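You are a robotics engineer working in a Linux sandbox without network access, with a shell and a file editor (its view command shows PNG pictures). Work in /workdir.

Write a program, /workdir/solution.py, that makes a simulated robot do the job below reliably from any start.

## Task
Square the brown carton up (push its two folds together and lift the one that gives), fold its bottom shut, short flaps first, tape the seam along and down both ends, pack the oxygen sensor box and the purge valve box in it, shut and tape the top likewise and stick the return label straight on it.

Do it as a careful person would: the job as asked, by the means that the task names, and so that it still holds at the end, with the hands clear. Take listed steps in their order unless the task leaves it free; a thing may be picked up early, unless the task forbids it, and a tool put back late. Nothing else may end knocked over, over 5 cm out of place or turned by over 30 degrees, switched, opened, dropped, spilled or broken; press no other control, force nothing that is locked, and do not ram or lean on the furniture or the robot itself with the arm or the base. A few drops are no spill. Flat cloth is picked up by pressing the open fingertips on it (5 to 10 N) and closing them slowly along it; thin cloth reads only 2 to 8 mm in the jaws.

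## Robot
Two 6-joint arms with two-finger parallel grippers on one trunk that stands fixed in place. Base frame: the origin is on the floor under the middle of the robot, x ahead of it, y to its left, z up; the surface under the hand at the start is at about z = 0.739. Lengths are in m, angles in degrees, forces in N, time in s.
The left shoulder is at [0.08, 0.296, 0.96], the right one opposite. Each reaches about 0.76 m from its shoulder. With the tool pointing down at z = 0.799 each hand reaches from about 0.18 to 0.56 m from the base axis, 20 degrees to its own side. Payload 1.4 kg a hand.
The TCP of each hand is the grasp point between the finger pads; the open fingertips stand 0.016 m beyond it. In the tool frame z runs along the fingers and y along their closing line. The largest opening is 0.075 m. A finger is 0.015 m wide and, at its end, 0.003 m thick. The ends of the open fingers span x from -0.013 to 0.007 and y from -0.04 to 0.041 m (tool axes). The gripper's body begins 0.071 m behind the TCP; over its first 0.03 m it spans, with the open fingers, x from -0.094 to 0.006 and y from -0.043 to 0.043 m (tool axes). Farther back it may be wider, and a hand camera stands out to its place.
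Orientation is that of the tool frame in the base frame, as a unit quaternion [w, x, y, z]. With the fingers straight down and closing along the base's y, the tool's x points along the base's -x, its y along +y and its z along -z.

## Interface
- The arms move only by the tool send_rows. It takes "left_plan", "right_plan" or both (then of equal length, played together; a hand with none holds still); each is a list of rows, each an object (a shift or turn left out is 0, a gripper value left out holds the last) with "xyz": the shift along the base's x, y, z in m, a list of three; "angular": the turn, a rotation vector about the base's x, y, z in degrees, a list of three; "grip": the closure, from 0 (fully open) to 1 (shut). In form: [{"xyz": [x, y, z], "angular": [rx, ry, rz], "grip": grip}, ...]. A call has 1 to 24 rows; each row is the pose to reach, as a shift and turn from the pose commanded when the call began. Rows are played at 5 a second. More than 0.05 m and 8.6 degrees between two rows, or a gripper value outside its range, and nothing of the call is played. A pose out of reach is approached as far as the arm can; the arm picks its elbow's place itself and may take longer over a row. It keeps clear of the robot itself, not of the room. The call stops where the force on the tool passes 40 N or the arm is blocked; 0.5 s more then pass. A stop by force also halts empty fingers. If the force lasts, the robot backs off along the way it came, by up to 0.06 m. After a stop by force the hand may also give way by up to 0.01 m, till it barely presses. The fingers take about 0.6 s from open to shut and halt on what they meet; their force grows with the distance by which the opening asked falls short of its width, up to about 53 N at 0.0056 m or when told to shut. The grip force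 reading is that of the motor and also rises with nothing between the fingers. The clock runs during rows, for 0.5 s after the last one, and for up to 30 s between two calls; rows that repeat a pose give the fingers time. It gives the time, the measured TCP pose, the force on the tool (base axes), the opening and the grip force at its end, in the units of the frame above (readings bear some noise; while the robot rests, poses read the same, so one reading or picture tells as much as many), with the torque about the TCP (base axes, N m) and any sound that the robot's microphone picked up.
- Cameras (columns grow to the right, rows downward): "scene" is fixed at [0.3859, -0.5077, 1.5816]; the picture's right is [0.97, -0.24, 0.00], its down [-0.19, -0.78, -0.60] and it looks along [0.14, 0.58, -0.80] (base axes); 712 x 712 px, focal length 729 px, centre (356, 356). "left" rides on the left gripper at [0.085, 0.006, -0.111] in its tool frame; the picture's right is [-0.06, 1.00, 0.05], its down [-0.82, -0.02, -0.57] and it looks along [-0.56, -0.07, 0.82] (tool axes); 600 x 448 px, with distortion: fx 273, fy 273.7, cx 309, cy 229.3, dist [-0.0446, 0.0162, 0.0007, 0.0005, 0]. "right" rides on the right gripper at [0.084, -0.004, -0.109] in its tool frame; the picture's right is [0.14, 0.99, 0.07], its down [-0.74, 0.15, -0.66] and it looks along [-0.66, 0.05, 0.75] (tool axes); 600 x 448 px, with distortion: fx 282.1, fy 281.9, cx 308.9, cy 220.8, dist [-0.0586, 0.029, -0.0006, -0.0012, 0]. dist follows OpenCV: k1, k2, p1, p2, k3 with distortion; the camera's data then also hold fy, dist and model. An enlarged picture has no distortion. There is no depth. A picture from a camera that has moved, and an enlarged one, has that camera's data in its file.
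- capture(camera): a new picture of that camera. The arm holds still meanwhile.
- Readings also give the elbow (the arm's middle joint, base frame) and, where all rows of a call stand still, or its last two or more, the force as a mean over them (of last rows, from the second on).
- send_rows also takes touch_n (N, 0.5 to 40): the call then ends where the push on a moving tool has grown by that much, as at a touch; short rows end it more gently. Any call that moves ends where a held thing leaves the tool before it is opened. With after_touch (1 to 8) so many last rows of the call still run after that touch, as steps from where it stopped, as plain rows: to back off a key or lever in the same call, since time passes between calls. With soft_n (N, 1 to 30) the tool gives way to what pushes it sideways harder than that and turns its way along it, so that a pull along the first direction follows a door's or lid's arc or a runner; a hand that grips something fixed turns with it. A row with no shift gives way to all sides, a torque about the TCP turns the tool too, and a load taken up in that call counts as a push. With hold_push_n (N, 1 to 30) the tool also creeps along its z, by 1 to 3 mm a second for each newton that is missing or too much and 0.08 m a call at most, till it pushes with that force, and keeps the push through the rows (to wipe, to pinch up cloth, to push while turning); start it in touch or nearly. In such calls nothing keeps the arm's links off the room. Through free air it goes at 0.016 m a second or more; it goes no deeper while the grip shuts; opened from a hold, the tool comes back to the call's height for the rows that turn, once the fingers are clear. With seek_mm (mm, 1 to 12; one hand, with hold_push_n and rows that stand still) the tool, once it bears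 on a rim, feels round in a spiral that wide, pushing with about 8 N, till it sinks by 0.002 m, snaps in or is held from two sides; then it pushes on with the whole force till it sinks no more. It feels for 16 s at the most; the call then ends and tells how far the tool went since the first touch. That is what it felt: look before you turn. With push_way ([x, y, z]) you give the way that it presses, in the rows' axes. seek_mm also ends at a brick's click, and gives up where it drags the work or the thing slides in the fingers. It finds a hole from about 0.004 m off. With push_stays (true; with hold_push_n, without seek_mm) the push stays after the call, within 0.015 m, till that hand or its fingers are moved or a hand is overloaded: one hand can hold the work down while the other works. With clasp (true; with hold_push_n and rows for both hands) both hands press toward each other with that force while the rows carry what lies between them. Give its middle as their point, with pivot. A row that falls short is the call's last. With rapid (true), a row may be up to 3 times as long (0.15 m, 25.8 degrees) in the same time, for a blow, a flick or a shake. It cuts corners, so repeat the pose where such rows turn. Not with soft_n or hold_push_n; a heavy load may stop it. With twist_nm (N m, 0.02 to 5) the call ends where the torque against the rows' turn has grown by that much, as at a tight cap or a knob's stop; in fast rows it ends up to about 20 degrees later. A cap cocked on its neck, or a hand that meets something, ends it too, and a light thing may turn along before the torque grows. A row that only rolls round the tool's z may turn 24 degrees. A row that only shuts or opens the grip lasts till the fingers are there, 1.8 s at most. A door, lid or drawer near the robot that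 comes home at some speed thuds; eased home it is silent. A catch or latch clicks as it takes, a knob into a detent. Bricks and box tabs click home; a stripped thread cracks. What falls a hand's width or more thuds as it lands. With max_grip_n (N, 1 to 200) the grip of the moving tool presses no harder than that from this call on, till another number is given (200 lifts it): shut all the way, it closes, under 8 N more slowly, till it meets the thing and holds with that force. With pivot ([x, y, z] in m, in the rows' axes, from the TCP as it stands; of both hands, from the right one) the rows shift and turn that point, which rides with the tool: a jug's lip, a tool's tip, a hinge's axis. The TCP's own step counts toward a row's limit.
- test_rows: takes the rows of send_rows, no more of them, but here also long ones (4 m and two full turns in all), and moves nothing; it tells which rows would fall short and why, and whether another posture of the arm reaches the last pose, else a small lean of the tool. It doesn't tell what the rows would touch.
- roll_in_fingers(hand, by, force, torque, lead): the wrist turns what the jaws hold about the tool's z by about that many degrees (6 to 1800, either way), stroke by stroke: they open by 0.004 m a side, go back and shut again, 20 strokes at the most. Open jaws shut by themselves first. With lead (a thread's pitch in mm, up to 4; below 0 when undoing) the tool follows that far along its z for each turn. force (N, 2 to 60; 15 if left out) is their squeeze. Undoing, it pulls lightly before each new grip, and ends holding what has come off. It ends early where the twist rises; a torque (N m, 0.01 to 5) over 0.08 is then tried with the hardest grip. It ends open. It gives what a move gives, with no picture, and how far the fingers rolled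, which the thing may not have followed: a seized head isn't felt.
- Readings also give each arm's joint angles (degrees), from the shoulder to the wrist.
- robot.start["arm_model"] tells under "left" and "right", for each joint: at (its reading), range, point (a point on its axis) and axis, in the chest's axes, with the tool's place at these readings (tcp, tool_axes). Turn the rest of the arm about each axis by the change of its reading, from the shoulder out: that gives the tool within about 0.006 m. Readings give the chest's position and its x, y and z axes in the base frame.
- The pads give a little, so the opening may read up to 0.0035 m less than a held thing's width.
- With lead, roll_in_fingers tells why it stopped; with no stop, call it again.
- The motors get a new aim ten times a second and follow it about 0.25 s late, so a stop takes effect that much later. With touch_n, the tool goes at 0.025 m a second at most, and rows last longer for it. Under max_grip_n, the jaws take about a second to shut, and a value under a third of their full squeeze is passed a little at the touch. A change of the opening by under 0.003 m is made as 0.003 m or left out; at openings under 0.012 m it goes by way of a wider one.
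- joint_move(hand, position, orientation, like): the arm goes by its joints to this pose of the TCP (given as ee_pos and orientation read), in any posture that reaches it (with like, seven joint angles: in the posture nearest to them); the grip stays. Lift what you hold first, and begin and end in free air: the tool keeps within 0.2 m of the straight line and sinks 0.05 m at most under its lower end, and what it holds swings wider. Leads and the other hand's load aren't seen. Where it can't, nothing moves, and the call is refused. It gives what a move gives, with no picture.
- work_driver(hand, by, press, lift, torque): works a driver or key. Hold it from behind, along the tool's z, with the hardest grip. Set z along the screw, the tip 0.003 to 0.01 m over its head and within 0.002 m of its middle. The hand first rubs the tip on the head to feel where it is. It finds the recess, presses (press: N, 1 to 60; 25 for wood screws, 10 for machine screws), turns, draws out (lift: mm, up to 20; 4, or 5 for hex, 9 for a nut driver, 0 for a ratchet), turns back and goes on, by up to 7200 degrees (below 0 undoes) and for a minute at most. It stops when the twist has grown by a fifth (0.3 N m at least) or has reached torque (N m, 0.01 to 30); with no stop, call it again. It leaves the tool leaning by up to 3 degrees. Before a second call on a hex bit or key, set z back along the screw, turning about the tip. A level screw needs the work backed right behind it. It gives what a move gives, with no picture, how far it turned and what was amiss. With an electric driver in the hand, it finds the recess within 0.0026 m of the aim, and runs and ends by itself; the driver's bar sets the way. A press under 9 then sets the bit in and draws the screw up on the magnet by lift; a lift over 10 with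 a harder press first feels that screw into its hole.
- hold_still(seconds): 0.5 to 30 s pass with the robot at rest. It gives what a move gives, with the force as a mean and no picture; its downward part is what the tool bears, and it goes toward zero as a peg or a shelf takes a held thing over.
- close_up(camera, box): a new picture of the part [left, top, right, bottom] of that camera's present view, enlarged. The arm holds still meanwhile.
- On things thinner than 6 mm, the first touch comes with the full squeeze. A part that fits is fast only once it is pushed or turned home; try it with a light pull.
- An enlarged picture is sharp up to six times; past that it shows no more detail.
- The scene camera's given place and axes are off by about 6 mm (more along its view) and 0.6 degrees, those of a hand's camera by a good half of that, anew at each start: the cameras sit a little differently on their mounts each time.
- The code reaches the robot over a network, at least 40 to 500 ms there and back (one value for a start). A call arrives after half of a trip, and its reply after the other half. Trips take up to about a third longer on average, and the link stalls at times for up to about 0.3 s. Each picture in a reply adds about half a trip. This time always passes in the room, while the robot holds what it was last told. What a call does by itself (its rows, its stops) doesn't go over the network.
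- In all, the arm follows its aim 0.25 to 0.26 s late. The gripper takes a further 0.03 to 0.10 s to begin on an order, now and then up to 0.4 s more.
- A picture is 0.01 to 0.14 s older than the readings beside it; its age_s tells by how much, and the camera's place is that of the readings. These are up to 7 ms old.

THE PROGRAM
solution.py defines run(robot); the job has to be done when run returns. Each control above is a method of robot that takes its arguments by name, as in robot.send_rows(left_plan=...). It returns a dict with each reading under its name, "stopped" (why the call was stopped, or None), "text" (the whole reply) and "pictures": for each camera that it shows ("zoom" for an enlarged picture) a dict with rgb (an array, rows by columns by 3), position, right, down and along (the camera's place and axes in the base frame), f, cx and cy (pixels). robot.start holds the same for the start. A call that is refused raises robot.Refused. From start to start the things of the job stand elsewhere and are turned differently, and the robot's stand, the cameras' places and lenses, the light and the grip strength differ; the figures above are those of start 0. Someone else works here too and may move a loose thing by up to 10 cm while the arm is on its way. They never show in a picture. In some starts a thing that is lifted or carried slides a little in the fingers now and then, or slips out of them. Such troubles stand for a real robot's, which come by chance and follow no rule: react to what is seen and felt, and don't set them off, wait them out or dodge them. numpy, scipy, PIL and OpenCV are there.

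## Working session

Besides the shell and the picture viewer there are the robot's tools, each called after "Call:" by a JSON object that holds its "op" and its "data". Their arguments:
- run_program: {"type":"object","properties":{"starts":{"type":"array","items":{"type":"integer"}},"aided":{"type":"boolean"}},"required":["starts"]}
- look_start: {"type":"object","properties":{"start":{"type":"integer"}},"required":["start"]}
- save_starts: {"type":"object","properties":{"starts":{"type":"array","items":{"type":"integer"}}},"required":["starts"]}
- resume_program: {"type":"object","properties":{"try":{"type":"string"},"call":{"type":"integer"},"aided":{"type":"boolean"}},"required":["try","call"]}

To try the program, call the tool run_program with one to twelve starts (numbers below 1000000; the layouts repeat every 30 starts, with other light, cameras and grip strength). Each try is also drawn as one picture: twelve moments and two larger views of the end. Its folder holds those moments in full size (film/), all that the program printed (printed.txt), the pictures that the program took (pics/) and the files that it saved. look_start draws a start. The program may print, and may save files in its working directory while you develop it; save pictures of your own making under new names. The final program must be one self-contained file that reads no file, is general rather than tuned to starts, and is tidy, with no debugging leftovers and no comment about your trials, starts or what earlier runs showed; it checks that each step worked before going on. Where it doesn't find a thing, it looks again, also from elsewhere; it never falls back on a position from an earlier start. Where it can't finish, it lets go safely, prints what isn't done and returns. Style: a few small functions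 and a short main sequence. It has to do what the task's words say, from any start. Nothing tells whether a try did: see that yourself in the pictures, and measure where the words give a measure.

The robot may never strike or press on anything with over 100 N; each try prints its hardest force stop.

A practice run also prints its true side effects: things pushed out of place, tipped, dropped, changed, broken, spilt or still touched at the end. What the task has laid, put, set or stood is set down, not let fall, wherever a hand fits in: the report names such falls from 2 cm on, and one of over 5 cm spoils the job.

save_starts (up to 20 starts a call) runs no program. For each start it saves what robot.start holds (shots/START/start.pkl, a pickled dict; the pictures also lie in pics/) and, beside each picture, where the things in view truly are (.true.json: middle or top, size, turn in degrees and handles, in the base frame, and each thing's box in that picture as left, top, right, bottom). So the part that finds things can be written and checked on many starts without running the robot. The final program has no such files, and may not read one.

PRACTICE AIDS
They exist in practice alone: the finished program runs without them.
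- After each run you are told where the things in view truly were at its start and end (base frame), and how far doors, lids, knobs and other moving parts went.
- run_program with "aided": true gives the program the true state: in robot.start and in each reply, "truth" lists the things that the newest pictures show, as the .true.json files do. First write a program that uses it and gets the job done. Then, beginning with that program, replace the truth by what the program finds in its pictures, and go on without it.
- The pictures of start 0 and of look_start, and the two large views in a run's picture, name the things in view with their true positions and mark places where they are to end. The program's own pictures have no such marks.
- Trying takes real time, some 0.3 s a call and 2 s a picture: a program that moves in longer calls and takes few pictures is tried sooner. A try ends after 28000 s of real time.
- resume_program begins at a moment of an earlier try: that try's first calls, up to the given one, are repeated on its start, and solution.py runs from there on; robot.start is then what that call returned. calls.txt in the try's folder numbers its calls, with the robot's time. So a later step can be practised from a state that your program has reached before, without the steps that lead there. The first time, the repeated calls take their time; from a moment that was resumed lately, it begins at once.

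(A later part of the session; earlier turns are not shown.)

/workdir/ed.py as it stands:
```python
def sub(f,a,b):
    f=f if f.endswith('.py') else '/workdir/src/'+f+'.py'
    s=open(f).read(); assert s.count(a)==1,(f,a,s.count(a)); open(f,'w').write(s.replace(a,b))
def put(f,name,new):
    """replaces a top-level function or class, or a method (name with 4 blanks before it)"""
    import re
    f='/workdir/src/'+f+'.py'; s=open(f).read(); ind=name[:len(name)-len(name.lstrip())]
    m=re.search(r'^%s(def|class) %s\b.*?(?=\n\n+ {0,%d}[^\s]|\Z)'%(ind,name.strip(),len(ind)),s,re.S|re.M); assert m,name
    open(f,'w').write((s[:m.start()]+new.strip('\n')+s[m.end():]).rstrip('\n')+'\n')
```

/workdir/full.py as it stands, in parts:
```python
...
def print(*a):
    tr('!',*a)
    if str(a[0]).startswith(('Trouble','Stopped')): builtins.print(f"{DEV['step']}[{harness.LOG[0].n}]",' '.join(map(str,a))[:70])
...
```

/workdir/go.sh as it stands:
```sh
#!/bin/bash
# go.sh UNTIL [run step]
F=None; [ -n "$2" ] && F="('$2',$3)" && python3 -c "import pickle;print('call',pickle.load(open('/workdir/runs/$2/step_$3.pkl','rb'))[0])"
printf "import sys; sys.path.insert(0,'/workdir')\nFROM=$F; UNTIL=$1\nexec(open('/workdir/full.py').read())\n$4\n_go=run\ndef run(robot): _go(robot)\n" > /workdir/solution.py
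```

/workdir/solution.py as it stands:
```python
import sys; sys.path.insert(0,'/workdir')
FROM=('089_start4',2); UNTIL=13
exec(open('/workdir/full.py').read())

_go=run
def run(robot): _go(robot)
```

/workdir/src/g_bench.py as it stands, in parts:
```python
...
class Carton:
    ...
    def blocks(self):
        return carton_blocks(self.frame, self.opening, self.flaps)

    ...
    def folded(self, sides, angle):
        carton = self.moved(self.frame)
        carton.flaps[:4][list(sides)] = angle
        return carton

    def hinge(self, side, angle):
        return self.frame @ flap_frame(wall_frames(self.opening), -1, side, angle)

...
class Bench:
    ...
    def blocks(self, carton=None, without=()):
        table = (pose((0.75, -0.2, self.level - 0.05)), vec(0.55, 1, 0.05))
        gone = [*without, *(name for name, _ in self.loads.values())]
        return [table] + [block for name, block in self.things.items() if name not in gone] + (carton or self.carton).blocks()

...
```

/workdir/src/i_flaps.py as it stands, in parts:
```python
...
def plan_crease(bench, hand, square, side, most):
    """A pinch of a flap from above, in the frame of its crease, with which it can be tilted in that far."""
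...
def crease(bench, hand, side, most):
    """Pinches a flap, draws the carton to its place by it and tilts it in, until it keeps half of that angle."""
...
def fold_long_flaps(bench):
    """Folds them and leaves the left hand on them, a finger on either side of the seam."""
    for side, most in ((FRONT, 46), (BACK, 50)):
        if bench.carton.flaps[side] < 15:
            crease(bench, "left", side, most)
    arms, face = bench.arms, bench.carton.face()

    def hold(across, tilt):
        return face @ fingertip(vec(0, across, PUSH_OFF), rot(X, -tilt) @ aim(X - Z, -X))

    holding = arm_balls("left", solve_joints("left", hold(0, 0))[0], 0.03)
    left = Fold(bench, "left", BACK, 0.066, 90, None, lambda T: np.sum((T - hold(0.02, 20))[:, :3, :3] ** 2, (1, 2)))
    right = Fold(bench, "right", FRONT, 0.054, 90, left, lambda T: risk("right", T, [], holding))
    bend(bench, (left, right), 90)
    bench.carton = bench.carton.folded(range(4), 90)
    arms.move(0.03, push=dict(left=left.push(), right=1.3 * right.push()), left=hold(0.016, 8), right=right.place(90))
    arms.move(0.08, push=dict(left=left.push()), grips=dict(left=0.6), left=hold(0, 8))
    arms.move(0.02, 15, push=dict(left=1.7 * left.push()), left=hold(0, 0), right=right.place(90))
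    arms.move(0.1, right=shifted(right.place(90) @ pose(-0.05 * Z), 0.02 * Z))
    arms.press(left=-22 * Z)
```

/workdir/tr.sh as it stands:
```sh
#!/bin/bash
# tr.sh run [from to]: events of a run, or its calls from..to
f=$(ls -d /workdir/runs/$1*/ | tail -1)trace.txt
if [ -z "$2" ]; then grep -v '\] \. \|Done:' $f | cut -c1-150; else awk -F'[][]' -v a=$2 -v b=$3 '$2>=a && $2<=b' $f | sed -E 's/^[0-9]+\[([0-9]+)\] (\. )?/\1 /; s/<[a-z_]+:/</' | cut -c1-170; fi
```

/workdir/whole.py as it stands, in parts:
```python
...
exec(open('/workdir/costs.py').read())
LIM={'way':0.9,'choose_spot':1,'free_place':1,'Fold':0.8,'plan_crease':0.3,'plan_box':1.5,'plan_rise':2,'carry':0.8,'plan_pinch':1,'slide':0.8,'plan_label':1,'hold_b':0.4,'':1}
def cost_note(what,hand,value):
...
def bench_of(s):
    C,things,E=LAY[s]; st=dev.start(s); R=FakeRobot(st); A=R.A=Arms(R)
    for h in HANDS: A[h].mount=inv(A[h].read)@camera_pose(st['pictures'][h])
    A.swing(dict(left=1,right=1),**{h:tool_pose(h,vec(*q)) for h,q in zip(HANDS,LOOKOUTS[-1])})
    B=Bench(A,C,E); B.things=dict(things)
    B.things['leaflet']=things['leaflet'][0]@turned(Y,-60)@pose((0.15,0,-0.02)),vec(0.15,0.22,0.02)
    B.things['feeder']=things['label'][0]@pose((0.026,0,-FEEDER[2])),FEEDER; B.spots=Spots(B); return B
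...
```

```bash
cd /workdir && cat > tmp/pc.py <<'E'
__name__='x'; exec(open('/workdir/whole.py').read())
B=bench_of(0)
for spot,fl in ((B.spots.bottom_up,[0]*4),(B.spots.top_up,[90]*4)):
  for side,most,f in ((LEFT,58,[0,0,0,0]),(RIGHT,58,[0,0,0,29]),(RIGHT,58,[0,0,0,0]),(LEFT,58,[0,29,0,0]),(FRONT,46,[0,92,0,92]),(BACK,50,[23,92,0,92]),(BACK,46,[0,92,0,92]),(FRONT,50,[0,92,23,92])):
    B.carton=sq=Carton(spot,90,f+fl); o=[]
    for h in HANDS:
        OUT.clear(); LIM['plan_crease']=0; g=plan_crease(B,h,sq,side,most); c=float(OUT[0].split()[-1])
        o.append(h[0]+' '+(OUT[0][12:]+' '+why(h,sq.hinge(side,most)@g,B.blocks(sq.folded([side],most)),None,0,(),24) if c<5 else str(c)))
    print('FRBL'[side],most,*o,sep=' | ')
E
python3 tmp/pc.py
```

```text
L | 58 | l 89.9 | r [-0.34  0.81  0.03] 1.0 [ 15  30  88  59 -60  -9] spare 28 brack-things 2
R | 58 | l 216.6 | r [ 0.42 -0.23 -0.03] 1.3 [ 40  18 110  21  55 -24] spare 33 brack-things 0
R | 58 | l 216.3 | r [ 0.42 -0.23 -0.03] 1.3 [ 40  18 110  21  55 -24] spare 33 brack-things 0
L | 58 | l 89.9 | r [-0.4   0.96  0.03] 1.2 [ 14  28  93  51 -60  -3] spare 28 brack-things 1
F | 46 | l [ 0.76 -0.26 -0.02] 1.0 [-35  38  71  37  48 -12] spare 30 body-things 9 | r 52.2
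B | 50 | l [-1.2   0.73  0.  ] 4.7 [-54  26 102 -10 -28  43] spare 60 body-things -15 | r 31.8
B | 46 | l [-0.89  0.84  0.03] 1.3 [-54  24  97   6 -32  35] spare 56 body-things 9 | r 31.8
F | 50 | l [ 1.2  -0.12 -0.  ] 4.7 [-35  32  91   4  46 -29] spare 42 body-things -15 | r 60.4
L | 58 | l 30.6 | r [-0.17  0.51  0.04] 0.6 [ 26  35 103  27 -57  12] spare 31 brack-things 4
R | 58 | l 44.7 | r [ 0.18 -0.27 -0.03] 0.8 [50 50 76 71 57 26] spare 17 brack-things 3
R | 58 | l 44.7 | r [ 0.35 -0.08 -0.03] 1.2 [51 40 93 51 60 16] spare 28 l3-things 2
L | 58 | l 30.6 | r [-0.17  0.51  0.04] 0.7 [ 26  35 103  27 -57  12] spare 31 brack-things 4
F | 46 | l [ 0.35 -0.51 -0.01] 0.4 [-34  57  51  76  49  23] spare 12 body-things 11 | r 24.5
B | 50 | l [-0.46  0.16  0.01] 4.3 [-56  30 106   3 -40  34] spare 48 body-things -20 | r 10.0
B | 46 | l [-0.45  0.53  0.01] 0.5 [-55  29 105   8 -36  32] spare 52 body-things 10 | r 8.9
F | 50 | l [ 0.43 -0.85 -0.  ] 4.3 [-32  57  54  71  54  21] spare 15 body-things -20 | r 29.4
```

```bash
cd /workdir && python3 - <<'E'
from ed import *
sub('i_flaps','''    for side, most in ((FRONT, 46), (BACK, 50)):
        if bench.carton.flaps[side] < 15:
            crease(bench, "left", side, most)
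''','''    for side in (BACK, FRONT):
        if bench.carton.flaps[side] < 12:
            crease(bench, "left", side, 41)
''')
sub('/workdir/whole.py',"'plan_crease':0.3","'plan_crease':1.5")
E
python3 whole.py 11 5; ./go.sh 13 096_start4 4
```

```text
5 #0 #1 #2 #3 #4 #5 #6 #7 #8 #9 #10 19s 385 calls
call 96
```

Call:
{"op": "resume_program", "data": {"try": "096_start4", "call": 96, "aided": true}}

```text
start 4: the program ran to its end; ended at 813 s after 228 calls; force stops 0; side effects: none; picture: runs/097_start4/film.png
truly, at the start (base frame, m): brown carton middle [0.398, -0.053, 0.734], turned -48.0 degrees; oxygen sensor box middle [0.331, 0.153, 0.75], turned -99.0 degrees; brown carton inside top [0.364, -0.083, 0.821], turned -48.0 degrees; purge valve box middle [0.447, 0.256, 0.753], turned 146.0 degrees; return label middle [0.569, 0.211, 0.807], turned -92.0 degrees; brown carton left bottom flap middle [0.307, -0.087, 0.741], turned to 0.0 degrees (shut 90.0, open 0.0); brown carton front bottom flap middle [0.327, -0.116, 0.734], turned to 0.0 degrees (shut 90.0, open 0.0); brown carton left wall middle [0.374, -0.027, 0.741], turned to 2.0 degrees (shut 90.0, open 0.0); brown carton left top flap middle [0.442, 0.033, 0.741], turned to 0.0 degrees (shut 90.0, open 0.0); brown carton front top flap middle [0.468, 0.009, 0.734], turned to 0.0 degrees (shut 90.0, open 0.0); brown carton back bottom flap middle [0.44, -0.243, 0.744], turned to 0.0 degrees (shut 90.0, open 0.0); label feeder middle [0.595, 0.21, 0.77], turned -92.0 degrees; brown carton back wall middle [0.51, -0.181, 0.744], turned to 178.0 degrees (shut 90.0, open 0.0); brown carton right bottom flap middle [0.466, -0.267, 0.737], turned to -0.0 degrees (shut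 90.0, open 0.0); brown carton right wall middle [0.534, -0.207, 0.737], turned to 2.0 degrees (shut 90.0, open 0.0); brown carton back top flap middle [0.581, -0.118, 0.744], turned to 0.0 degrees (shut 90.0, open 0.0)
truly, at the end (base frame, m): brown carton middle [0.409, -0.035, 0.876], turned -66.0 degrees; oxygen sensor box middle [0.397, 0.381, 0.75], turned 8.0 degrees; brown carton inside top [0.368, -0.054, 0.789], turned -66.0 degrees; purge valve box middle [0.447, 0.256, 0.753], turned 146.0 degrees; return label middle [0.569, 0.211, 0.807], turned -92.0 degrees; brown carton left top flap middle [0.246, 0.025, 0.899], turned to 1.4 degrees (shut 90.0, open 0.0); brown carton back top flap middle [0.229, -0.113, 0.851], turned to -0.0 degrees (shut 90.0, open 0.0); brown carton right top flap middle [0.346, -0.195, 0.899], turned to 1.4 degrees (shut 90.0, open 0.0); brown carton front top flap middle [0.359, -0.058, 0.952], turned to 1.3 degrees (shut 90.0, open 0.0); brown carton left wall middle [0.294, 0.048, 0.825], turned to 91.1 degrees (shut 90.0, open 0.0); brown carton back wall middle [0.279, -0.091, 0.775], turned to 88.9 degrees (shut 90.0, open 0.0); brown carton right wall middle [0.394, -0.174, 0.825], turned to 91.1 degrees (shut 90.0, open 0.0); brown carton left bottom flap middle [0.335, 0.019, 0.787], turned to 90.3 degrees (shut 90.0, open 0.0); brown carton right bottom flap middle [0.402, -0.123, 0.787], turned to 89.1 degrees (shut 90.0, open 0.0); brown carton back bottom flap middle [0.345, -0.061, 0.734], turned to 54.5 degrees (shut 90.0, open 0.0); brown carton front bottom flap middle [0.425, -0.028, 0.793], turned to 52.2 degrees (shut 90.0, open 0.0)
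truly, parts that move: brown carton left bottom flap turns from 90 (shut) to 0 (open) degrees: 0 at the start, 0 to 156.9 on the way, 90.3 at the end; brown carton front bottom flap turns from 90 (shut) to 0 (open) degrees: 0 at the start, 0 to 90.6 on the way, 52.2 at the end; brown carton left wall turns from 90 (shut) to 0 (open) degrees: 2 at the start, 2 to 135 on the way, 91.1 at the end; brown carton left top flap turns from 90 (shut) to 0 (open) degrees: 0 at the start, 0 to 9.5 on the way, 1.4 at the end; brown carton front top flap turns from 90 (shut) to 0 (open) degrees: 0 at the start, -0.4 to 3.4 on the way, 1.3 at the end; brown carton back bottom flap turns from 90 (shut) to 0 (open) degrees: 0 at the start, -4.9 to 90.6 on the way, 54.5 at the end; brown carton back wall turns from 90 (shut) to 0 (open) degrees: 178 at the start, 45 to 178 on the way, 88.9 at the end; brown carton right bottom flap turns from 90 (shut) to 0 (open) degrees: -0 at the start, -0 to 155.5 on the way, 89.1 at the end
6[301] Trouble: the carton is not to be seen
6[324] Stopped: the carton is not to be seen. Not done: turning the carton ov
calls 324 740 s real
```

```bash
cd /workdir && ./tr.sh 097 | head -60
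```

```text
4[96] STEP folding the bottom's short flaps
4[96] cost plan_crease [-0.33  0.95  0.04] 1.16
4[111] seen 0.80 off 1 0 0, 0 0 0 op 88 fl 0 1 0 30 / 89 fl 0 4 0 32
4[111] cost plan_crease [ 0.36 -0.05 -0.03] 1.23
4[127] seen 0.79 off 0 1 0, 0 0 0 op 90 fl 0 30 0 30 / 90 fl 0 32 0 28
4[158] seen 0.79 off 0 1 0, 0 0 0 op 89 fl 0 93 0 94 / 89 fl 0 92 0 96
5[158] STEP shutting and taping the bottom
5[158] cost plan_crease [-0.84  0.48  0.04] 0.93
5[172] seen 0.80 off -1 0 0, 0 0 0 op 90 fl 0 93 20 94 / 90 fl 0 92 20 96
5[172] cost plan_crease [ 0.72 -0.36 -0.02] 1.13
5[186] seen 0.80 off -1 -1 0, 0 0 0 op 89 fl 20 93 20 94 / 89 fl 16 89 20 96
5[206] found gun 0.81 gun off -1 2 3, 1 tilt 0
5[255] seen 0.82 off 0 1 0, 0 0 0 op 91 fl 54 93 54 94 / 91 fl 56 90 56 96
6[259] STEP turning the carton over
6[275] seen 0.90 off 0 1 0, 0 0 0 op 89 fl 0 0 1 0 / 89 fl 0 0 0 0
6[301] ! Trouble: the carton is not to be seen
6[324] ! Stopped: the carton is not to be seen. Not done: turning the carton over, packing the purge valve box, packing the oxygen sensor box, folding
```

```bash
cd /workdir && ls && wc -l src/*.py && cat go.sh && cat tr.sh && ls runs 2>/dev/null | tail -5
```

```text
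__pycache__
cache
costs.py
dev.py
dry.py
ed.py
exp.py
full.py
go.sh
harness.py
lg.py
off.py
pics
runs
seen.py
sheet.py
shots
solution.py
src
start0
tmp
tr.sh
v.sh
whole.py
wy.py
xp.py
  140 src/a_geom.py
  231 src/b_arm.py
   66 src/c2_shapes.py
  127 src/c_camera.py
   83 src/e2_find.py
  115 src/e_fit.py
  103 src/f_plan.py
   88 src/g2_room.py
  204 src/g_bench.py
   83 src/h0_open.py
  101 src/h_turn.py
  135 src/i_flaps.py
  116 src/j_tape.py
   85 src/k_pack.py
   66 src/l_label.py
   68 src/m_main.py
 1811 total
#!/bin/bash
# go.sh UNTIL [run step]
F=None; [ -n "$2" ] && F="('$2',$3)" && python3 -c "import pickle;print('call',pickle.load(open('/workdir/runs/$2/step_$3.pkl','rb'))[0])"
printf "import sys; sys.path.insert(0,'/workdir')\nFROM=$F; UNTIL=$1\nexec(open('/workdir/full.py').read())\n$4\n_go=run\ndef run(robot): _go(robot)\n" > /workdir/solution.py
#!/bin/bash
# tr.sh run [from to]: events of a run, or its calls from..to
f=$(ls -d /workdir/runs/$1*/ | tail -1)trace.txt
if [ -z "$2" ]; then grep -v '\] \. \|Done:' $f | cut -c1-150; else awk -F'[][]' -v a=$2 -v b=$3 '$2>=a && $2<=b' $f | sed -E 's/^[0-9]+\[([0-9]+)\] (\. )?/\1 /; s/<[a-z_]+:/</' | cut -c1-170; fi
093_start5
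094_start5
095_start5
096_start4
097_start4
```

```bash
cd /workdir && cat src/j_tape.py src/m_main.py
```

```text
# -------------------------------------------------------------------- taping

ROLLER, ROLLER_RADIUS = vec(0.1425, -0.051, 0), 0.012
GUN_BALLS = np.array([(0.04 + 0.026 * cosd(a), 0.009 + 0.026 * sind(a), 0, 0.032) for a in range(0, 360, 60)]
                     + [(x, -0.0175, 0, 0.02) for x in (-0.135, -0.1, -0.065)]
                     + [(0.105, -0.03, 0, 0.028), (0.1425, -0.051, 0.014, 0.013), (0.1425, -0.051, -0.014, 0.013)])


def gun_grasp(camera_way):
    """The hand's pose on the gun's handle, with its camera toward the roller (1) or away from it (-1)."""
    return fingertip(vec(-0.04 + 0.008 * camera_way, -0.0175, -0.016), aim(vec(0.35 - 0.25 * camera_way, 0, -1), camera_way * X))


def gun_risk(bench, frame, camera_way):
    blocks, T = bench.blocks(without=["gun"]), frame @ gun_grasp(camera_way)
    return sum(risk("right", shifted(T, up * Z), blocks, None, 0.05) for up in (0, 0.07))


def take_gun(bench, camera_way):
    grasp = bench.reach_for("gun", "right", lambda: gun_grasp(camera_way()), 0.07, 0.2)
    bench.homes.setdefault("gun", bench.things["gun"][0])
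    bench.take("gun", "right", grasp, 0.022, 200)
    bench.arms["right"].carry(4.4, apply(inv(grasp), 0.02 * X), apply(inv(grasp), ROLLER),
                              np.c_[apply(inv(grasp), GUN_BALLS[:, :3]), GUN_BALLS[:, 3]])
    bench.arms.move(0.1, right=shifted(bench.arms["right"].goal, 0.04 * Z))
    return grasp


def put_gun(bench, place):
    T = place @ bench.loads["right"][1]
    bench.go("right", shifted(T, 0.04 * Z))
    bench.arms.move(0.06, right=T)
    bench.release("right", place, 0.052)
    bench.arms.move(right=shifted(T, 0.07 * Z))


def move_gun(bench, place):
    take_gun(bench, lambda: min((-1, 1), key=lambda way: gun_risk(bench, np.array([bench.things["gun"][0], place]), way).sum()))
    put_gun(bench, place)


def park_gun(bench):
    """Sees to it that the gun lies out of the carton's way, and so that the hand can take it for taping."""
    frame = bench.things["gun"][0]
    if gun_risk(bench, frame, 1) + crowding(bench, "gun", frame, 0.02) > 0.7:
        move_gun(bench, free_place(bench, "gun", 0.035, (0.25, -0.78, 0), (0.55, -0.42, 100),
                                   lambda T: gun_risk(bench, T, 1) + gun_risk(bench, T, -1)))


def return_gun(bench):
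    if not close_to(bench.things["gun"][0], bench.homes["gun"], 0.015, 8):
        move_gun(bench, bench.homes["gun"])
    bench.find("gun", "right", [])
    if not close_to(bench.things["gun"][0], bench.homes["gun"], 0.025, 12):
        raise Failed("the tape gun is not back in its place")


def hold_beside_seam(bench, strokes):
    """Presses the carton down with the left hand, out of the way of the right one at these poses."""
    arms, face = bench.arms, bench.carton.face()
    blocks, passing = bench.blocks(), bench.balls("right", *strokes)

    def hold(x):
        return fingertip(apply(face, vec(x[..., 0], x[..., 1], 0.002)), leaning(*x[..., 2:].T))

    x = search(lambda x: risk("left", hold(x), blocks, passing) + 0.3 * hold(x)[:, 2, 2],
                     (-0.085, 0.05, -40, -70, -120), (0, 0.065, 50, 0, 60))
    arms.move(left=arms["left"].goal)
    arms.move(grips=dict(left=1), left=arms["left"].goal @ pose(-0.03 * Z))
    bench.go("left", shifted(hold(x), 0.02 * Z))
    arms.move(0.05, left=hold(x))
    arms.press(left=-22 * Z)


def tape_seam(bench, grasp):
    arms, face, end = bench.arms, bench.carton.face(), LONG / 2 + BOARD + ROLLER_RADIUS

    def gun(along, up, raised):
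        return face @ pose((along, 0, up), rot(X, 90) @ rot(Z, -raised)) @ pose(-ROLLER) @ grasp

    def roll(push_along, push_up, *places):
        arms.move(0.05, push=dict(right=face[:3, :3] @ (push_along, 0, push_up)),
                  right=[gun(*place) for place in places] or [arms["right"].goal] * 2)

    bench.go("right", gun(end + 0.02, -0.05, 100))
    roll(0, 0, (end, -0.05, 100))
    roll(-6.5, 0)
    roll(-6.5, 0.6, (end, -0.008, 100))
    roll(-1, 0.3)
    roll(-0.3, 0, (end - 0.002, 0.004, 95), (end - 0.012, 0.014, 90), (end - 0.024, 0.014, 85))
    roll(0, -7)
    roll(-0.5, -7, (0.06, ROLLER_RADIUS, 80))
    rest = ((0, ROLLER_RADIUS, 80), (0.024 - end, ROLLER_RADIUS, 75), (-end, -0.012, 35), (-end, -0.048, 35), (-end, -0.048, 58))
    hold_beside_seam(bench, [gun(*place) for place in rest])
    roll(-0.5, -7, *rest[:2])
    roll(0, -0.5)
    roll(0, 0, (0.01 - end, ROLLER_RADIUS, 55), (-0.002 - end, 0.002, 40), rest[2])
    roll(6.5, 0)
    roll(6.5, -0.5, rest[3])
    roll(3.5, 0, rest[4])
    roll(0, 0, (-end - 0.025, -0.048, 50))
    bench.withdraw("left")
    roll(0, 0, (-end - 0.03, 0.04, 50))


def shut_and_tape(bench):
    park_gun(bench)
    fold_long_flaps(bench)
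    tape_seam(bench, take_gun(bench, lambda: 1))
    put_gun(bench, bench.things["gun"][0])
    bench.see_carton()
    for hand in HANDS:
        face = bench.carton.face()
        bench.look(hand, apply(face, (-0.12 * SIDE[hand], 0, -0.03)), face[:3, :3] @ (-SIDE[hand], 0, 0.7), 0.25)


# ------------------------------------------------------------------- the job

STEPS = (("setting the boxes aside", clear_boxes),
         ("laying the tape gun ready", park_gun),
         ("squaring the carton up", square_up),
         ("standing it on its end", stand_on_end),
         ("folding the bottom's short flaps", fold_short_flaps),
         ("shutting and taping the bottom", shut_and_tape),
         ("turning the carton over", turn_over),
         ("packing the purge valve box", lambda bench: pack(bench, "green")),
         ("packing the oxygen sensor box", lambda bench: pack(bench, "blue")),
         ("folding the top's short flaps", fold_short_flaps),
         ("shutting and taping the top", shut_and_tape),
         ("sticking the label on", stick_label),
         ("putting the tape gun back", return_gun))


def let_go(bench):
    """Frees both hands: what they still hold goes back to where it was, and what they have lost is looked for."""
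    arms, lost = bench.arms, {}
    for hand, arm in arms.items():
        with suppress(Stopped):
            arms.move(**{hand: arm.at()})
        if hand in bench.loads and arms.grip(hand, 1) < 0.01:
            name, grasp = lost[hand] = bench.loads[hand]
            under = (arm.goal @ inv(grasp) - bench.things[name][0])[:3, 3] * (1, 1, 0)
            bench.release(hand, shifted(bench.things[name][0], under), 0.03)
        elif hand not in bench.loads:
            arm.carry()
            arms.grip(hand, 0.6)
        with suppress(Stopped):
            arms.move(**{hand: shifted(arm.goal @ pose(-0.04 * Z), 0.02 * Z)})
    for hand, (name, grasp) in list(bench.loads.items()):
        place, half = bench.things[name]
        bench.go(hand, shifted(place @ grasp, 0.05 * Z))
        arms.move(0.06, **{hand: place @ grasp})
        bench.release(hand, place, 0.07)
        arms.move(**{hand: shifted(place @ grasp, 0.07 * Z)})
    bench.withdraw(*HANDS)
    for hand, (name, _) in lost.items():
        bench.find(name, hand, [], 0.35)


def attempt(bench, step):
    """Does a step; where that goes wrong, frees the hands, looks at the carton and begins it again."""
    for tries_left in (3, 2, 1, 0):
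        try:
            return step(bench)
        except Failed as trouble:
            print("Trouble:", trouble)
            let_go(bench)
            if not tries_left:
                raise
            bench.see_carton(*bench.carton.tumbled())


def run(robot):
    steps = list(STEPS)
    try:
        bench = survey(Arms(robot))
        while steps:
            attempt(bench, steps[0][1])
            print("Done:", steps.pop(0)[0])
        bench.withdraw(*HANDS)
    except (Failed, robot.Refused) as trouble:
        print(f"Stopped: {trouble}. Not done:", ", ".join(name for name, _ in steps))
```

```bash
cd /workdir && ./tr.sh 097 180 262; ls runs/097_start4 runs/097_start4/film
```

```text
180 crease:36<120 off 2 1 0, 0 0 1 op 89 fl 21 93 20 94 | 3 2 0 F -2 2 0 ; 1 0 2 F 2 0 1 
181 crease:37<120 off 2 1 0, 0 0 1 op 89 fl 20 93 20 94 | 3 2 1 F 2 -1 -1 ; 1 0 2 F 0 0 0 
182 crease:38<120 off 2 1 0, 0 0 1 op 89 fl 20 93 20 94 | 2 -1 -3 F -7 6 -4 ; 1 0 2 F 0 0 0 
183 go:120<142 off 2 -1 0, 0 0 1 op 89 fl 20 93 20 94 | 2 0 0 F 0 0 -1 ; 1 0 2 F 1 1 1 
184 go:120<142 off 2 -1 0, 0 0 1 op 89 fl 20 93 20 94 | 2 0 0 F 1 -2 1 ; 1 -1 1 F 1 0 1 
186 seen 0.80 off -1 -1 0, 0 0 0 op 89 fl 20 93 20 94 / 89 fl 16 89 20 96
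187 go:120<85 off -1 -1 0, 0 0 0 op 89 fl 20 93 20 94 | 3 1 1 F -3 2 -1 ; 0 -1 1 F 1 0 0 
188 go:120<85 off -1 -1 0, 0 0 0 op 89 fl 20 93 20 94 | 2 1 -1 F 1 -1 1 ; 1 -1 2 F 2 -1 0 
189 bend:86<129 off -1 -1 0, 0 0 0 op 89 fl 20 93 20 94 | 1 -1 2 F 5 -2 1 ; 1 1 -1 F -1 -2 -1 
190 bend:91<129 off -1 -1 0, 0 0 0 op 89 fl 21 93 20 94 | 0 -1 -1 F -3 1 -1 ; 4 -1 0 F -3 -1 0 
191 bend:91<129 off -1 -1 0, 0 0 0 op 89 fl 30 93 33 94 | -5 -1 -2 F 9 -1 4 ; 4 -1 -2 F -3 -2 2 
192 bend:91<129 off -1 -1 0, 0 0 0 op 89 fl 37 93 42 94 | -4 -1 -4 F 1 3 2 ; 3 -2 -1 F -5 -3 2 
193 bend:91<129 off 1 1 0, 0 0 0 op 89 fl 43 93 45 94 | 3 0 1 F 8 0 3 ; 3 -2 0 F -4 -4 3 
194 bend:91<129 off 1 1 0, 0 0 0 op 89 fl 51 93 54 94 | 3 0 0 F 6 0 5 ; 2 -2 1 F -6 -4 5 
195 bend:91<129 off 1 1 0, 0 0 0 op 89 fl 61 93 64 94 | 3 0 -2 F 7 -2 6 ; 2 -2 0 F -5 -3 6 
196 bend:91<129 off 0 0 0, 0 0 0 op 89 fl 71 93 70 94 | 4 1 1 F 4 -1 6 ; 1 -3 0 F -3 -2 7 
197 bend:91<129 off 0 0 0, 0 0 0 op 89 fl 80 93 84 94 | 1 2 -4 F 4 -1 4 ; 1 -3 0 F 1 -3 6 
198 bend:91<129 off 1 0 0, 0 0 0 op 89 fl 90 93 90 94 | 1 3 -1 F -2 2 5 ; 1 -3 -1 F -2 -2 8 
199 fold_long_flaps:131<110 off 1 1 0, 0 0 0 op 89 fl 90 93 90 94 | -2 1 -2 F 3 -2 6 ; 1 -3 -1 F 0 -1 10 
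200 fold_long_flaps:132<110 off 1 1 0, 0 0 0 op 89 fl 90 93 90 94 | 0 -1 0 F 2 -2 5 ; 2 -3 -1 F -1 -2 9 
201 fold_long_flaps:133<110 off 0 0 0, 0 0 0 op 89 fl 90 93 90 94 | 1 -2 -2 F 3 -2 9 ; 2 -2 -1 F 0 -2 2 
202 fold_long_flaps:134<110 off 0 0 0, 0 0 0 op 89 fl 90 93 90 94 | 1 -2 -2 F 2 -2 8 ; -1 0 -3 F 2 0 -2 
203 fold_long_flaps:135<110 off 0 0 0, 0 0 0 op 89 fl 90 93 90 94 | 0 1 -5 F 1 -2 22 ; -1 0 -3 F 0 1 -2 
204 go:120<185 off 0 0 0, 0 0 0 op 89 fl 90 94 90 94 | 0 1 -6 F 1 0 22 ; 87 148 74 F 2 0 0 
205 go:120<185 off 0 0 0, 0 0 0 op 89 fl 90 94 90 94 | 0 1 -6 F 0 -1 23 ; 0 1 1 F -5 6 -1 
206 found gun 0.81 gun off -1 2 3, 1 tilt 0
207 reach_for:189<22 off 0 0 0, 0 0 0 op 89 fl 90 94 90 94 | 0 1 -6 F 0 -1 22 ; 0 0 3 F 2 -2 1 
208 take:195<24 off 0 0 0, 0 0 0 op 89 fl 90 94 90 94 | 0 1 -6 F 0 -1 22 ; 0 1 1 F -3 2 0 gun off -2 1 2, -0 tilt 0 
209 take_gun:27<111 off 0 0 0, 0 0 0 op 89 fl 90 94 90 94 | 0 1 -6 F 0 0 23 ; 1 -1 1 F -1 1 -6 gun off -2 1 2, -0 tilt 0 
210 go:120<87 off 0 0 0, 0 0 0 op 89 fl 90 94 90 94 | 0 1 -7 F 0 -2 22 ; 6 -30 25 F 2 0 -5 gun off -1 -3 -2, -28 tilt 65 
211 go:120<87 off 0 0 0, 0 0 0 op 89 fl 90 94 90 94 | 0 1 -7 F 0 -2 22 ; 3 1 3 F 3 -2 -3 gun off 1 -2 -8, -80 tilt 94 
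212 roll:84<88 off 0 0 0, 0 0 0 op 89 fl 90 94 90 94 | 0 1 -7 F 0 -1 22 ; 4 1 4 F 4 -1 -4 gun off 1 -2 -8, -80 tilt 94 
213 roll:84<89 off 0 0 0, 0 0 0 op 89 fl 90 94 90 94 | 0 1 -7 F 0 0 23 ; 3 1 5 F 7 -6 -4 gun off 1 -2 -7, -80 tilt 94 
214 roll:84<90 off 0 0 0, 0 0 0 op 89 fl 90 94 90 94 | 0 1 -7 F 0 -2 22 ; 1 1 1 F 5 -6 -6 gun off 1 0 -8, -81 tilt 94 
215 roll:84<91 off 0 0 0, 0 0 0 op 89 fl 90 94 90 94 | 0 1 -7 F 0 -1 21 ; 2 1 3 F -2 -1 -7 gun off 1 -1 -8, -80 tilt 94 
216 roll:84<92 off 0 0 0, 0 0 0 op 89 fl 90 94 90 94 | 0 1 -7 F 1 -1 22 ; 0 4 3 F 3 0 -3 gun off 1 -1 -8, 85 tilt 94 
217 roll:84<93 off 0 0 0, 0 0 0 op 89 fl 90 94 90 95 | 0 1 -7 F 0 -1 22 ; -4 1 -2 F 3 0 3 gun off 1 -2 -9, 86 tilt 93 rip
218 roll:84<94 off 0 0 0, 0 0 0 op 89 fl 91 97 91 96 | 0 1 -7 F 2 -1 22 ; 1 -4 0 F 2 -2 2 gun off 2 0 -8, 80 tilt 94 
219 hold_beside_seam:70<96 off 0 0 0, 0 0 0 op 89 fl 90 97 91 96 | 0 1 1 F 0 -2 -1 ; 1 -3 0 F 2 0 3 gun off 2 0 -9, 80 tilt 94 
220 hold_beside_seam:71<96 off 0 0 0, 0 0 0 op 89 fl 90 97 91 95 | 1 1 3 F 1 -1 1 ; 1 -3 0 F 2 -1 3 gun off 2 0 -9, 80 tilt 94 
221 go:120<72 off 0 0 0, 0 0 0 op 89 fl 90 97 91 95 | 3 2 -2 F -1 1 1 ; 1 -3 0 F 3 -1 2 gun off 2 0 -9, 80 tilt 94 
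222 hold_beside_seam:73<96 off 0 0 0, 0 0 0 op 89 fl 90 97 91 95 | 3 0 3 F 1 0 3 ; 1 -3 0 F 2 0 2 gun off 2 0 -9, 80 tilt 94 
223 hold_beside_seam:74<96 off 0 0 0, 0 0 0 op 89 fl 90 97 91 95 | 0 1 -5 F 0 2 24 ; 1 -3 0 F 2 -1 1 gun off 2 -1 -8, 80 tilt 94 
224 roll:84<97 off -1 -1 0, 0 0 0 op 89 fl 88 97 91 95 | -1 1 -5 F -1 1 23 ; 5 1 2 F 0 -1 0 gun off 4 -1 -9, 75 tilt 94 snap
225 roll:84<98 off -1 -1 0, 0 0 0 op 89 fl 54 97 91 95 | -1 1 -5 F -1 2 24 ; 5 4 4 F 0 0 -5 gun off 2 -1 -9, 75 tilt 94 rip
226 roll:84<99 off -1 -1 0, 0 0 0 op 89 fl 54 97 91 95 | -1 1 -5 F -1 1 23 ; 0 4 3 F 1 0 -1 gun off 1 0 -8, 36 tilt 93 
227 roll:84<100 off 1 -3 0, 0 0 0 op 92 fl 54 93 90 95 | 0 0 -5 F -2 2 24 ; 3 -1 5 F -2 6 -3 gun off 1 -1 -7, 35 tilt 92 
228 roll:84<101 off 2 -4 0, 0 0 0 op 92 fl 54 93 90 95 | 0 0 -5 F -1 1 24 ; 2 -3 5 F -4 5 -3 gun off 1 0 -6, 35 tilt 92 
229 roll:84<102 off 2 -4 0, 0 0 0 op 92 fl 54 93 90 95 | 0 0 -5 F -1 2 24 ; 0 3 2 F -2 6 -4 gun off 2 0 -8, 58 tilt 93 
230 roll:84<103 off 2 -4 0, 0 0 0 op 92 fl 54 93 90 95 | 0 0 -5 F -1 2 24 ; -2 3 1 F 0 0 -4 gun off 2 -1 -8, 51 tilt 93 
231 withdraw:127<104 off 1 -6 0, 0 0 0 op 91 fl 54 93 69 94 | 6 -4 10 F -2 2 3 ; -2 3 1 F -1 -2 -4 gun off 2 0 -8, 51 tilt 93 
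232 withdraw:128<104 off 1 -6 0, 0 0 0 op 91 fl 54 93 54 94 | 0 -1 -1 F -2 0 -2 ; -2 3 1 F 0 -2 -4 gun off 2 0 -8, 51 tilt 93 
233 go:120<129 off 1 -6 0, 0 0 0 op 91 fl 54 93 54 94 | 1 1 3 F -2 0 -3 ; -2 3 1 F -1 -2 -3 gun off 2 0 -8, 51 tilt 93 
234 roll:84<105 off 1 -6 0, 0 0 0 op 91 fl 54 93 54 94 | 0 1 3 F 0 -1 -2 ; 0 2 0 F 1 1 -6 gun off 2 -1 -9, 51 tilt 93 
235 go:120<33 off 1 -6 0, 0 0 0 op 91 fl 54 93 54 94 | 0 1 3 F -1 -1 -2 ; -9 362 158 F -5 2 -6 gun off 2 -1 -5, -19 tilt 47 
236 go:120<33 off 1 -7 0, 0 0 0 op 91 fl 54 93 54 94 | 0 1 3 F -1 0 -2 ; -1 -2 5 F -5 4 -3 gun off 0 -1 -2, -0 tilt 5 
237 put_gun:34<112 off 1 -7 0, 0 0 0 op 91 fl 54 93 54 94 | 0 1 3 F -1 -1 -2 ; 2 -5 15 F -2 2 -2 gun off 2 0 -2, -0 tilt 4 
238 release:203<35 off 1 -7 0, 0 0 0 op 91 fl 54 93 54 94 | 0 1 3 F -1 -1 -2 ; 3 -4 8 F -5 4 1 
239 release:204<35 off 1 -7 0, 0 0 0 op 91 fl 54 93 54 94 | 0 1 3 F 1 0 -2 ; 3 -4 8 F -2 1 2 
240 put_gun:36<112 off 1 -7 0, 0 0 0 op 91 fl 54 93 54 94 | 0 1 3 F 0 0 -2 ; 2 -3 5 F 3 -3 0 
241 go:120<142 off 1 -6 0, 0 0 0 op 91 fl 54 93 54 94 | 37 56 -6 F 0 0 -1 ; 2 -3 5 F 0 -1 -1 
242 go:120<142 off 1 -6 0, 0 0 0 op 91 fl 54 93 54 94 | 0 2 -2 F 0 5 -4 ; 2 -3 5 F 2 -2 -1 
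243 go:120<142 off 1 -6 0, 0 0 0 op 91 fl 54 93 54 94 | 0 2 -2 F -1 3 -2 ; 0 1 -1 F 2 -1 0 
246 go:120<142 off 1 -6 0, 0 0 0 op 91 fl 54 93 54 94 | -110 -90 -44 F 2 -2 1 ; 0 1 -1 F 2 -2 2 
247 go:120<142 off 1 -6 0, 0 0 0 op 91 fl 54 93 54 94 | 0 0 -1 F 2 1 0 ; 0 1 -1 F 2 -1 1 
248 go:120<142 off 1 -6 0, 0 0 0 op 91 fl 54 93 54 94 | 0 1 -2 F -2 -1 0 ; 1 1 1 F 0 -1 0 
251 go:120<142 off 1 -6 0, 0 0 0 op 91 fl 54 93 54 94 | 13 4 -18 F 1 -1 0 ; 1 1 1 F -2 -1 -1 
252 go:120<142 off 1 -6 0, 0 0 0 op 91 fl 54 93 54 94 | 1 -2 2 F 1 -2 1 ; 1 1 1 F -2 0 -2 
253 go:120<142 off 1 -6 0, 0 0 0 op 91 fl 54 93 54 94 | 1 -2 2 F 0 -1 -1 ; 0 -1 0 F 2 0 1 
255 seen 0.82 off 0 1 0, 0 0 0 op 91 fl 54 93 54 94 / 91 fl 56 90 56 96
256 go:120<142 off 0 1 0, 0 0 0 op 91 fl 54 93 54 94 | 1 1 1 F 0 -1 2 ; 0 -1 0 F 1 -2 0 
258 go:120<142 off 0 1 0, 0 0 0 op 91 fl 54 93 54 94 | 1 0 1 F -1 0 0 ; 0 1 0 F -4 2 1 
259 ! Done: shutting and taping the bottom
259 STEP turning the carton over
260 go:120<32 off 0 1 0, 0 0 0 op 89 fl 0 0 2 0 | -1 6 -11 F 1 0 -1 ; 0 1 1 F -4 2 1 
261 go:120<32 off 0 1 0, 0 0 0 op 89 fl 0 0 2 0 | -1 1 -2 F 1 0 1 ; 0 1 1 F -4 2 1 
262 go:120<32 off 0 1 0, 0 0 0 op 89 fl 0 0 2 0 | -1 1 -2 F 2 1 0 ; -1 -3 -2 F -3 2 0 
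runs/097_start4:
calls.txt
film
film.png
log.pkl
pics
printed.txt
solution.py
src
step_4.pkl
step_5.pkl
step_6.pkl
trace.txt
view_110.pkl
view_111.pkl
view_126.pkl
view_127.pkl
view_157.pkl
view_158.pkl
view_171.pkl
view_172.pkl
view_185.pkl
view_186.pkl
view_206.pkl
view_244.pkl
view_245.pkl
view_249.pkl
view_250.pkl
view_254.pkl
view_255.pkl
view_257.pkl
view_259.pkl
view_274.pkl
view_275.pkl
view_289.pkl
view_290.pkl
view_294.pkl
view_295.pkl
view_300.pkl
view_301.pkl
view_312.pkl
view_313.pkl
view_317.pkl
view_318.pkl
view_323.pkl
view_324.pkl

runs/097_start4/film:
00_79s.png
01_99s.png
02_131s.png
03_161s.png
04_195s.png
05_254s.png
06_302s.png
07_382s.png
08_461s.png
09_543s.png
10_696s.png
11_813s.png
```

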